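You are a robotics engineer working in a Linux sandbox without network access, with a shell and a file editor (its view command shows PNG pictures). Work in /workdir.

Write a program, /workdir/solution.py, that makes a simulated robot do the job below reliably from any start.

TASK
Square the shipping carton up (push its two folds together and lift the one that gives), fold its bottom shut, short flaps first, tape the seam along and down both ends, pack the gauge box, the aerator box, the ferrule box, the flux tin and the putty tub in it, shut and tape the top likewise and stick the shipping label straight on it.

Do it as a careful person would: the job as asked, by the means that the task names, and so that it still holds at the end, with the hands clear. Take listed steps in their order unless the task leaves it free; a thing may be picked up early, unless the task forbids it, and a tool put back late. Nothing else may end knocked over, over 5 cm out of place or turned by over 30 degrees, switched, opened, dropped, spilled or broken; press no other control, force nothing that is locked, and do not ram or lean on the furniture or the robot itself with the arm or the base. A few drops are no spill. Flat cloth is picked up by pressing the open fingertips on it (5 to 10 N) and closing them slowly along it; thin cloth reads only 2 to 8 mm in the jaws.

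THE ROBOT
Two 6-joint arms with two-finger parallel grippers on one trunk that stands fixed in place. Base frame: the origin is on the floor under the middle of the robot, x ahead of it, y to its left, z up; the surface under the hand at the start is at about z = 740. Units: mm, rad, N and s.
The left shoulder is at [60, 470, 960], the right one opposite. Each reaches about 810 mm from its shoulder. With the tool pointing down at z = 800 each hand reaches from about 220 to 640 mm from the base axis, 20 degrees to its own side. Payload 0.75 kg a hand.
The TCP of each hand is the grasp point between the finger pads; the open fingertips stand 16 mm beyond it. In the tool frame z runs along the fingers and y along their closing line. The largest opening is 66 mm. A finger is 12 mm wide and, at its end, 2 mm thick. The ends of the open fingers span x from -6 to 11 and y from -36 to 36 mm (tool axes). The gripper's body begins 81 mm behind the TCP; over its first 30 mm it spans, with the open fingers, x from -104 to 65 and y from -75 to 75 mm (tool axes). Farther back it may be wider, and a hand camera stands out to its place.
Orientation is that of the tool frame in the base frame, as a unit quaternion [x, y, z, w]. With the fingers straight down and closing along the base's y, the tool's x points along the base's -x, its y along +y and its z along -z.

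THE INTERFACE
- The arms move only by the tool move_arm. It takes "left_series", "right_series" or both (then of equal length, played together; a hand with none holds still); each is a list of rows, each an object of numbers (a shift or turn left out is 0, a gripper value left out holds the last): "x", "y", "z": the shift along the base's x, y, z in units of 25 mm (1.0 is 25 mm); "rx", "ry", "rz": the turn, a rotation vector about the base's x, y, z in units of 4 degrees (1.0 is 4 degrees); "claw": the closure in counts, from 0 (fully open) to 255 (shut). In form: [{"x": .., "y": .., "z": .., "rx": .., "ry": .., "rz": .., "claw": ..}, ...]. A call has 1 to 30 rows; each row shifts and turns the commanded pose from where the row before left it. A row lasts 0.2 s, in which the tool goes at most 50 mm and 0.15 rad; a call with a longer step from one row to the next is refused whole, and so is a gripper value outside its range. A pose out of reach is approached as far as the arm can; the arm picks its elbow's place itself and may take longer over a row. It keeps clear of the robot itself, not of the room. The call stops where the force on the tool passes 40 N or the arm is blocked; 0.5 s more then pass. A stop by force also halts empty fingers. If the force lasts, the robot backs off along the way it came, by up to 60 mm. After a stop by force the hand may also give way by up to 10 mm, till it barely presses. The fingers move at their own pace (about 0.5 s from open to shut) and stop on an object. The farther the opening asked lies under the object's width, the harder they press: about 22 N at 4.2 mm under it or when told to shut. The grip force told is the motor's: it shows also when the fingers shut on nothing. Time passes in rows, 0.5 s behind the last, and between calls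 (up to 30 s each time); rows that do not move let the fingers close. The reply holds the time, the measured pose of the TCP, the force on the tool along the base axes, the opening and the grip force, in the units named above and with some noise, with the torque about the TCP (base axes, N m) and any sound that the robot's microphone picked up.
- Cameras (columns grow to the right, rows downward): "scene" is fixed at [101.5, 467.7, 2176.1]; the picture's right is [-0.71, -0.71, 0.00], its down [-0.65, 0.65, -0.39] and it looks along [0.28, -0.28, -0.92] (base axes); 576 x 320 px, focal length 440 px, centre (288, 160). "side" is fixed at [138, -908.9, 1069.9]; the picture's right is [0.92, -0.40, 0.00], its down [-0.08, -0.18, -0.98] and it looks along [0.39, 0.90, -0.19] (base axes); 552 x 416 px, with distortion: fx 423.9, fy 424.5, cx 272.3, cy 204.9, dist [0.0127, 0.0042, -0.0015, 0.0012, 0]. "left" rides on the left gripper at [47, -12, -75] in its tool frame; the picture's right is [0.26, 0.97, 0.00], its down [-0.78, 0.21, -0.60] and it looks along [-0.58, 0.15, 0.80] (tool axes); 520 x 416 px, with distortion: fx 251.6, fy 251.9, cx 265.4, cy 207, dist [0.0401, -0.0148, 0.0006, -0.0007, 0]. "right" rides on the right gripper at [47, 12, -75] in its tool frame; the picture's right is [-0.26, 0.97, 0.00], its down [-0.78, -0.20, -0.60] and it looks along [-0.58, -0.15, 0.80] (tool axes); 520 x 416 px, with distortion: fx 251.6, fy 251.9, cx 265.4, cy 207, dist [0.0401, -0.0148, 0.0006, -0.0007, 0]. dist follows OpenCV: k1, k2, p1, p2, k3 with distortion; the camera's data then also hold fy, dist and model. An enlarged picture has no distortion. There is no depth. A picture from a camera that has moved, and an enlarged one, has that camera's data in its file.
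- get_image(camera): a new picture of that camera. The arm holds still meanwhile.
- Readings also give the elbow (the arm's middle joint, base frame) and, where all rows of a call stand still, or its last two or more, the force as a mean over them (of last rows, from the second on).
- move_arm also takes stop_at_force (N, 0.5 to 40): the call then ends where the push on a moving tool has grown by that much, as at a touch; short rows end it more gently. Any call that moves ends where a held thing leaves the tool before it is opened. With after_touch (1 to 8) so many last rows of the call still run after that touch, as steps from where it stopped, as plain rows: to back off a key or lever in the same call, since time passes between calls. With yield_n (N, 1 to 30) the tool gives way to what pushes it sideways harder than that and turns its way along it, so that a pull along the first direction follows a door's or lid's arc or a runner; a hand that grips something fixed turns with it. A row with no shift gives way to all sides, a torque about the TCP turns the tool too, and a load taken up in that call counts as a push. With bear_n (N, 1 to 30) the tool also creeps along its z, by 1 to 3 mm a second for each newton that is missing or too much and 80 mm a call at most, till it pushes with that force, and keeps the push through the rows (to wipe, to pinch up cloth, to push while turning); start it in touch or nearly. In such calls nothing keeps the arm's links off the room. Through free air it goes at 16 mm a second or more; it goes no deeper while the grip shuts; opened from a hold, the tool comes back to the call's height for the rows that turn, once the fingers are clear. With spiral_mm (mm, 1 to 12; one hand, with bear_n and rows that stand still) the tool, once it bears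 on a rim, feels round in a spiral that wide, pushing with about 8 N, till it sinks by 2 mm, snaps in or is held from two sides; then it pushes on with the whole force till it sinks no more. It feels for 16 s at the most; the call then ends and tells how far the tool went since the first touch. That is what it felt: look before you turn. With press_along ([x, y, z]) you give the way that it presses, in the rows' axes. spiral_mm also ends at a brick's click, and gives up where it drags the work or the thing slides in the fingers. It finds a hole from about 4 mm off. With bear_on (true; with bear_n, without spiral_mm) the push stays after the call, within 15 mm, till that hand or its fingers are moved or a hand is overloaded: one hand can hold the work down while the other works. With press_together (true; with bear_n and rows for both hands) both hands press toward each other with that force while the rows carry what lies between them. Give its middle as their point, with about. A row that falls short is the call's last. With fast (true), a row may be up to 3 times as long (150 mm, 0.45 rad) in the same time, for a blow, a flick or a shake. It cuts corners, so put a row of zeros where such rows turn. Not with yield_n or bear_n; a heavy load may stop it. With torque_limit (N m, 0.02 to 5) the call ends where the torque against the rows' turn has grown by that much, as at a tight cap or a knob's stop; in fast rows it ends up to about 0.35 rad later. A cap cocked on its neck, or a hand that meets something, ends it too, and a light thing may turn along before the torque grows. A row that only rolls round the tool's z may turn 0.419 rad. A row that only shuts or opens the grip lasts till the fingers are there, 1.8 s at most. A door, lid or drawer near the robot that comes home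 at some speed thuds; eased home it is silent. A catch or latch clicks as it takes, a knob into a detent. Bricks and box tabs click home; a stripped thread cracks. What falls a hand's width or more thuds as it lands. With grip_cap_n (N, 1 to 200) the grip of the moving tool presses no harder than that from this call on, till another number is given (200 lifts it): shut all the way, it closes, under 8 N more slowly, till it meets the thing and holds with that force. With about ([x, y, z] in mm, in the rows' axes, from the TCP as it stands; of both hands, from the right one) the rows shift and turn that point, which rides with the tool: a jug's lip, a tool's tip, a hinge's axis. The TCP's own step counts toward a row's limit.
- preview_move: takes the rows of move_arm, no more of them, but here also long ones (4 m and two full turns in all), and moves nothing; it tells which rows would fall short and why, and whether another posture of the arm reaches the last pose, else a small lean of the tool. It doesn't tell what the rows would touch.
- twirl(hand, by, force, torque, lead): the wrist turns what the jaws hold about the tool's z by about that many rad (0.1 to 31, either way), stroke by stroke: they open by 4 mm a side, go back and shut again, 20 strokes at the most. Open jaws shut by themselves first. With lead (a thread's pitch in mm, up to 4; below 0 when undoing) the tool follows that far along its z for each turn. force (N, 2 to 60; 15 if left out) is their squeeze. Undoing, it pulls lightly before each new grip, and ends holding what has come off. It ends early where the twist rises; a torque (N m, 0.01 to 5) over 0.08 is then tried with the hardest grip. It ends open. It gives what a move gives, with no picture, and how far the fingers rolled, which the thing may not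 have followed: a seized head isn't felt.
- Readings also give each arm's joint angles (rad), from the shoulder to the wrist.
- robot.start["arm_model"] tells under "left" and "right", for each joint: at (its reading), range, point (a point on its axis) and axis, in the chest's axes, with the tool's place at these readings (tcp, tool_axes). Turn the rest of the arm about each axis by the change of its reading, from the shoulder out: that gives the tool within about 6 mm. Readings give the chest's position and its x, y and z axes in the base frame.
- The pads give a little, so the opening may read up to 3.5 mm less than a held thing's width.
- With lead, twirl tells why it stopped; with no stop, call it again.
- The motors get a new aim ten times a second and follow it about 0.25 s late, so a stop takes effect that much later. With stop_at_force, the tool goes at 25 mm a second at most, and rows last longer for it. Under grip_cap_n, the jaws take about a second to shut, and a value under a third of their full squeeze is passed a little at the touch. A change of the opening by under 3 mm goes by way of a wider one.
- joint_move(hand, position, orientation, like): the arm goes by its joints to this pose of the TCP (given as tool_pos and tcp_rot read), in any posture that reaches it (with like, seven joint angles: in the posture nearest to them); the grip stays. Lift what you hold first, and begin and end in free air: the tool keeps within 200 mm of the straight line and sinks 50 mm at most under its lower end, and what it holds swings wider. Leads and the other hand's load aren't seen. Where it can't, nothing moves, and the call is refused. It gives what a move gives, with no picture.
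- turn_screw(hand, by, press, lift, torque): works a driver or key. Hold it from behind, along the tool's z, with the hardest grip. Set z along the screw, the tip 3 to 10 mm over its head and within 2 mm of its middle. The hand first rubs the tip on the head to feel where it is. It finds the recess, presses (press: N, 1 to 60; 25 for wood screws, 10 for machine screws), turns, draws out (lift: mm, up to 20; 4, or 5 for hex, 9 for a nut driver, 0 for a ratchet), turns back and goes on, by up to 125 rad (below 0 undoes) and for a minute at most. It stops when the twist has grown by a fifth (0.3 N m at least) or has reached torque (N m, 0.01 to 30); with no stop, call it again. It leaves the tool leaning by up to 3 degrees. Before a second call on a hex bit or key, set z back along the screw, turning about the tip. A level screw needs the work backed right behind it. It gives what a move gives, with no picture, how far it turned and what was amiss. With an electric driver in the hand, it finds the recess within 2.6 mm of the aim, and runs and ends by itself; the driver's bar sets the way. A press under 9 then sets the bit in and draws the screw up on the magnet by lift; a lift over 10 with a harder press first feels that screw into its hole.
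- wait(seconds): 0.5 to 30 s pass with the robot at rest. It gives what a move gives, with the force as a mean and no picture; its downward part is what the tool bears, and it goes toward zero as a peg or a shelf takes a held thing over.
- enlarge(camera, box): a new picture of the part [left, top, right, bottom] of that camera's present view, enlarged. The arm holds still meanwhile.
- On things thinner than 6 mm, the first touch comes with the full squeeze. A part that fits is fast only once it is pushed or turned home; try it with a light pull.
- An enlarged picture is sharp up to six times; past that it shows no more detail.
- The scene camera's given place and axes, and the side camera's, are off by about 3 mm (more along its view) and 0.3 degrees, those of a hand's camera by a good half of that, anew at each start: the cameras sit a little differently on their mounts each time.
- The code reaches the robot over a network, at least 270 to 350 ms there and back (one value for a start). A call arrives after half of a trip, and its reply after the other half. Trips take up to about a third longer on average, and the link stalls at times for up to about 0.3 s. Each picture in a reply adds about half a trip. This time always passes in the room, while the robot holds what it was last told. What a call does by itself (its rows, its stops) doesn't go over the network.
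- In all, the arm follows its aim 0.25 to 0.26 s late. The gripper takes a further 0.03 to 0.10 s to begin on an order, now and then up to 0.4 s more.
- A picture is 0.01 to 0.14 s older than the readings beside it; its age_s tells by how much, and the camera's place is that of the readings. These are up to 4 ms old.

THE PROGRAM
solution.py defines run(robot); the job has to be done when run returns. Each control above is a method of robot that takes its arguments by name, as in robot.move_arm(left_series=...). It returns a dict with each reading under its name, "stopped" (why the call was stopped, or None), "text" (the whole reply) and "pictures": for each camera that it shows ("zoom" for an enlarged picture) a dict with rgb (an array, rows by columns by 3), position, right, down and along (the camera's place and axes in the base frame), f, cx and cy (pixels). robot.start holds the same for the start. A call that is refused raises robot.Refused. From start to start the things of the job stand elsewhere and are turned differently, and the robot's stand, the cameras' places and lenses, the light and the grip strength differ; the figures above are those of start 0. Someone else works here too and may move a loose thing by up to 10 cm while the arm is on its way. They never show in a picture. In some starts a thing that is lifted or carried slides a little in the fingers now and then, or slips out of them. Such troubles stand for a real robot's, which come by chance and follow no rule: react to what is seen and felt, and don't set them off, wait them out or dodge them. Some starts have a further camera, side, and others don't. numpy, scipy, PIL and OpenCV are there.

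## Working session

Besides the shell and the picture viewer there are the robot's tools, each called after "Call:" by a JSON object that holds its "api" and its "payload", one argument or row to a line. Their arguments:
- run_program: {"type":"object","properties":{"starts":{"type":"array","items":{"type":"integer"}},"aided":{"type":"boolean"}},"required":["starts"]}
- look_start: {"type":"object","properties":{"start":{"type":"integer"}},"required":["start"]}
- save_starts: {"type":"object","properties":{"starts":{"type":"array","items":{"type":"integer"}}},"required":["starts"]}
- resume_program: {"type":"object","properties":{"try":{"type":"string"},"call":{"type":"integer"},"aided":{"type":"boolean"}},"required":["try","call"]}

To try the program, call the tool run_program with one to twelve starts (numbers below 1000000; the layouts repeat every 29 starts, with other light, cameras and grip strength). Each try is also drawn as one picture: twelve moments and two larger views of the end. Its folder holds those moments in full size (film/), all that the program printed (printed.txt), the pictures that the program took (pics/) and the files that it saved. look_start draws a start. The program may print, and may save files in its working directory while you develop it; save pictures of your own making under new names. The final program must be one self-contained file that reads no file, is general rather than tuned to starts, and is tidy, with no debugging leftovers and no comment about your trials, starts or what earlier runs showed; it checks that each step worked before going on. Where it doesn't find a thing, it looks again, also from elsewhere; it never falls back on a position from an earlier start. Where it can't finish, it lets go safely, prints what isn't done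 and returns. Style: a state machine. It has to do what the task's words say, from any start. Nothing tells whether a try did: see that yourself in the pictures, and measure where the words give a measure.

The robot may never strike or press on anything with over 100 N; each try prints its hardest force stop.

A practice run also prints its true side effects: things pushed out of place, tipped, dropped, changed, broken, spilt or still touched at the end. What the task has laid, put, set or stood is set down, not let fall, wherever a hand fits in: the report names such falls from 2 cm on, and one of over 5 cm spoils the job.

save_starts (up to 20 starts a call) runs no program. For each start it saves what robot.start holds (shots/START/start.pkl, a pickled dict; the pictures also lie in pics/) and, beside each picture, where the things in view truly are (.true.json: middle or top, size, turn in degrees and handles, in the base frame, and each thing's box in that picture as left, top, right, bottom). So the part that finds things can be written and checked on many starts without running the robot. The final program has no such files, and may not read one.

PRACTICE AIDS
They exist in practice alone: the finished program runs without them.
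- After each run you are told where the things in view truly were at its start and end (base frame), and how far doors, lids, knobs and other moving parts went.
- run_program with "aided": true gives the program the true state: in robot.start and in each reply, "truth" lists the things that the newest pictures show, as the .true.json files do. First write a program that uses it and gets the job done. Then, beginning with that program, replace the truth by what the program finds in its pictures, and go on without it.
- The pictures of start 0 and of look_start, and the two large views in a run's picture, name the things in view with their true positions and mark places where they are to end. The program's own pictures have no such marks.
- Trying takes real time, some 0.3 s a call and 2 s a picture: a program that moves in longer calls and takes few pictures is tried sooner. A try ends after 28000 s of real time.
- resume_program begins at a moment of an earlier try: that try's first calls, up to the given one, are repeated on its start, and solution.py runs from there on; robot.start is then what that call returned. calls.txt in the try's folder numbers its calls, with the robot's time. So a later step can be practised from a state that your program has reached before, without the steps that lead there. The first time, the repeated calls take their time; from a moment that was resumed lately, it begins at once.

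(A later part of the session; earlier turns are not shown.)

View /workdir/m0.png

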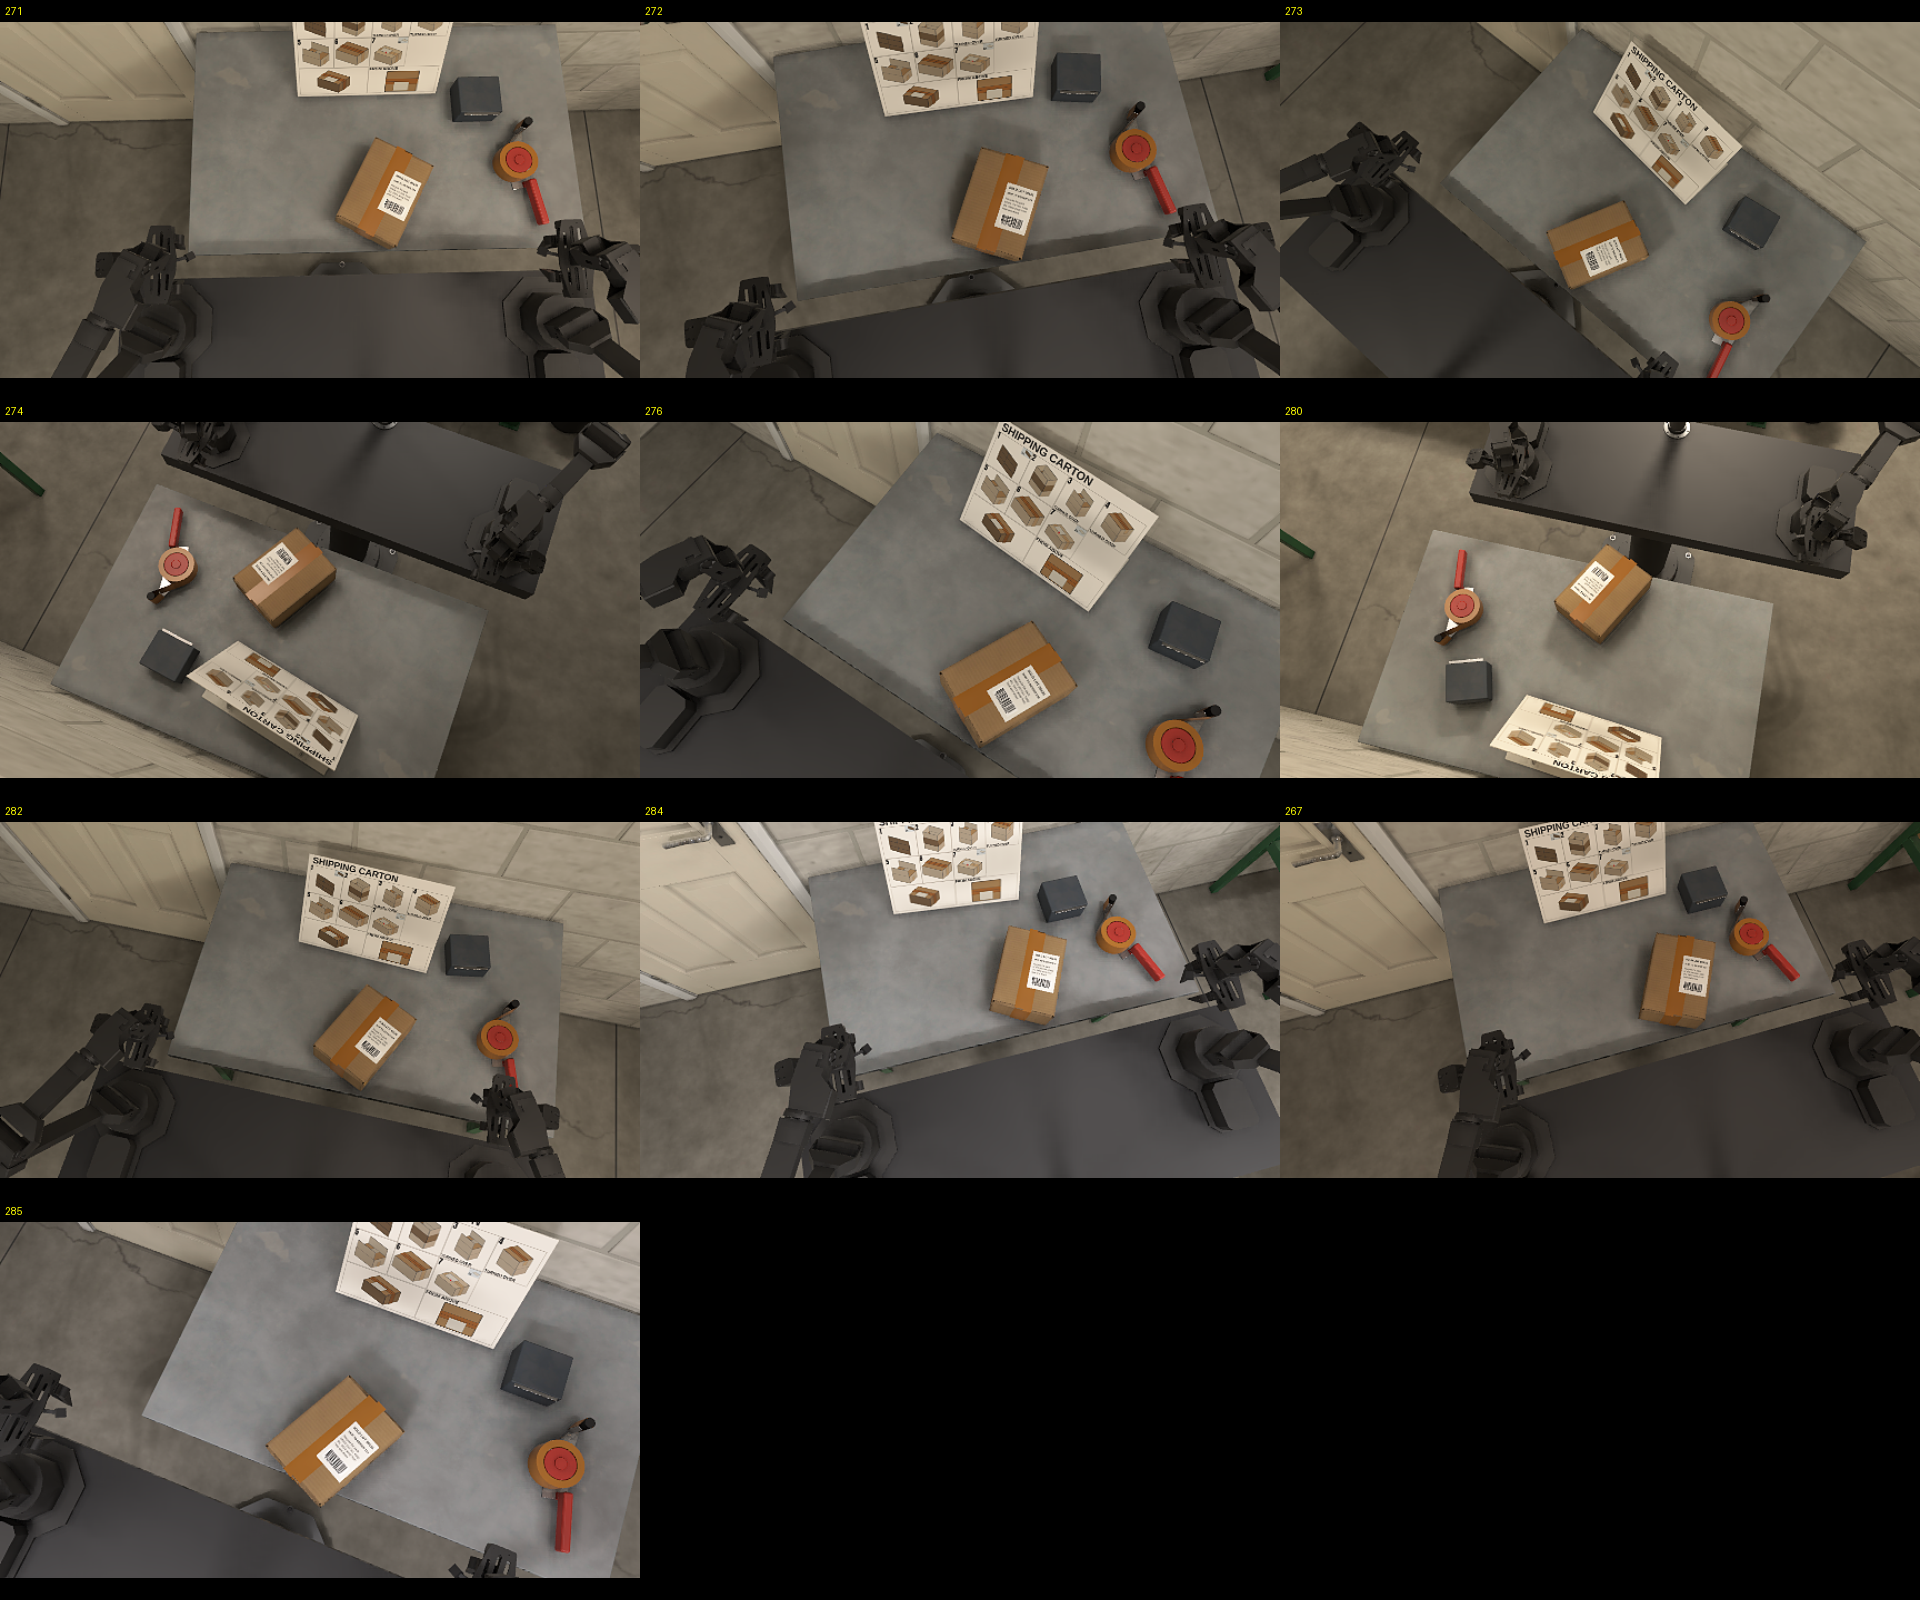

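View /workdir/m1.png

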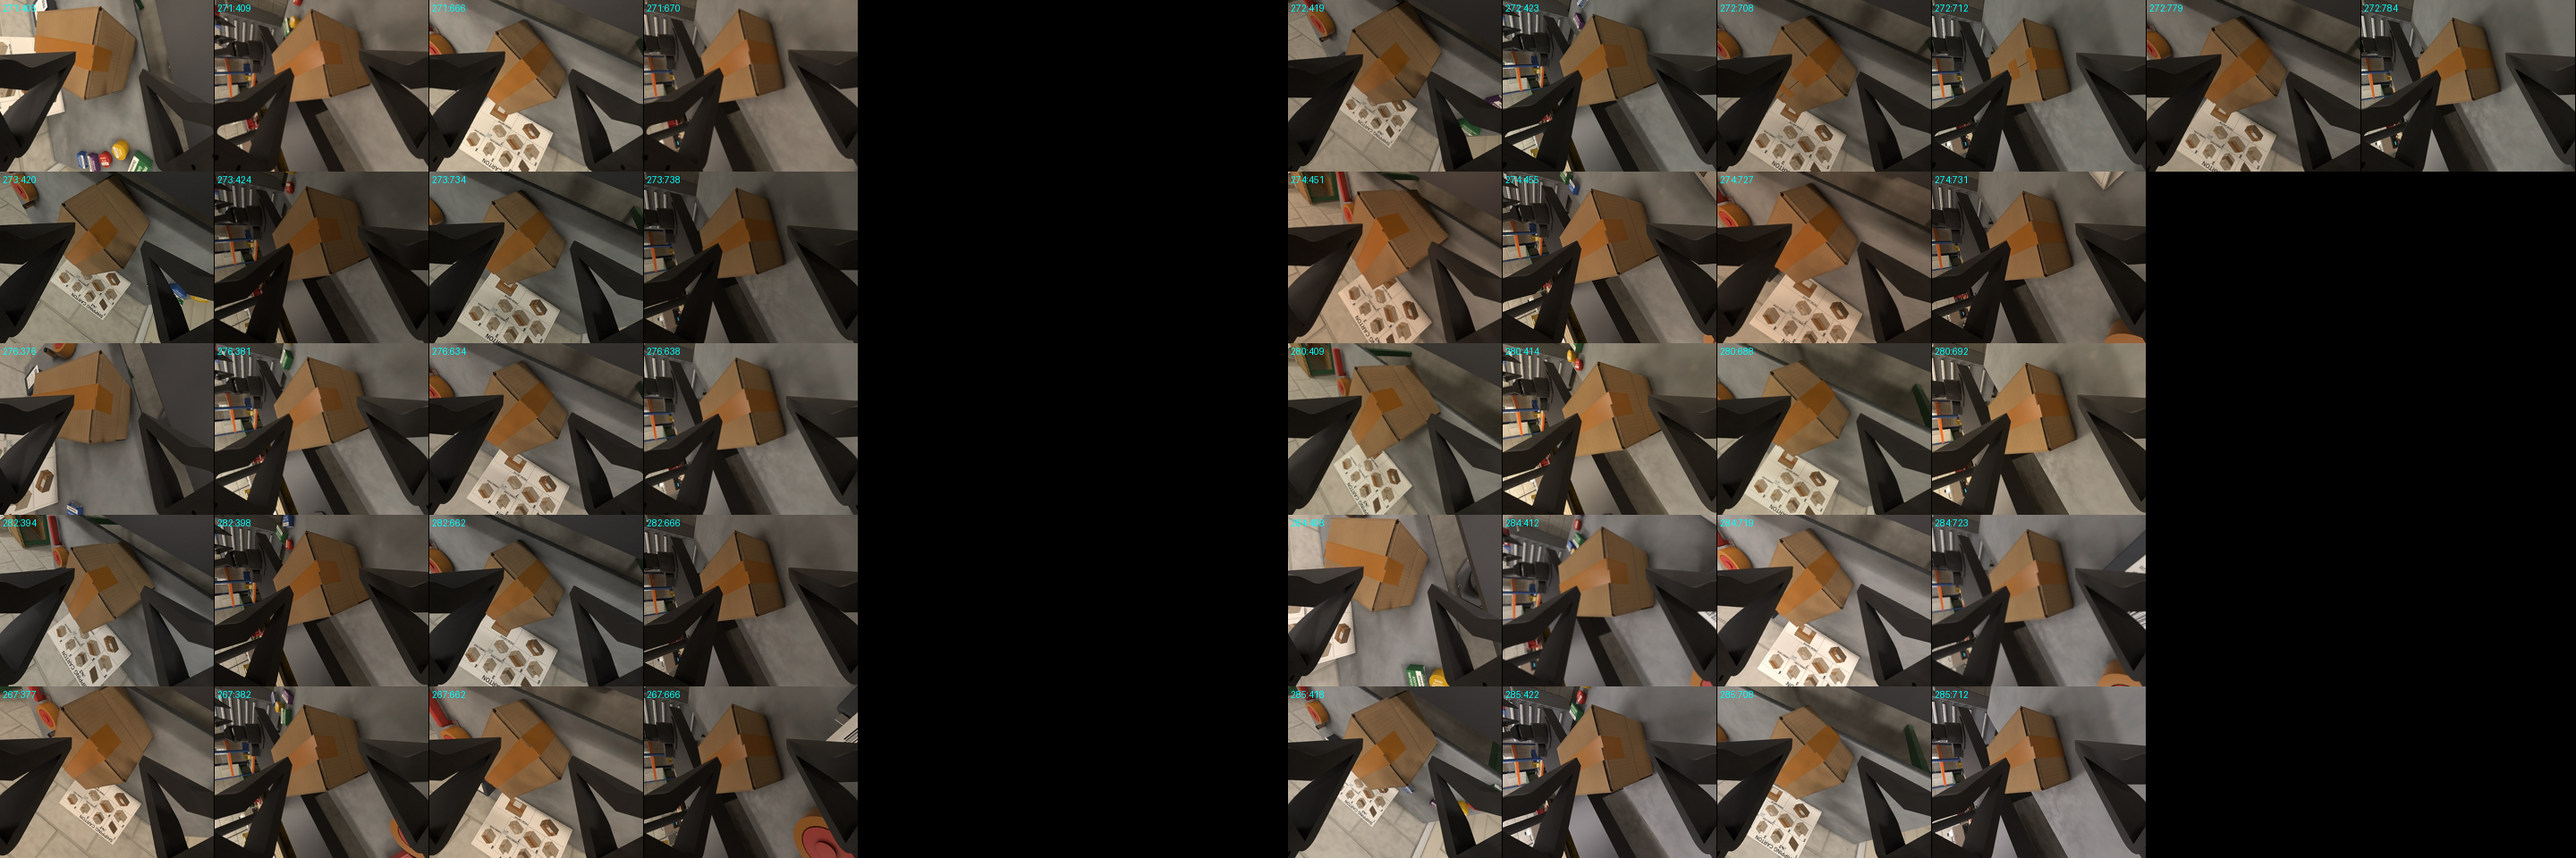

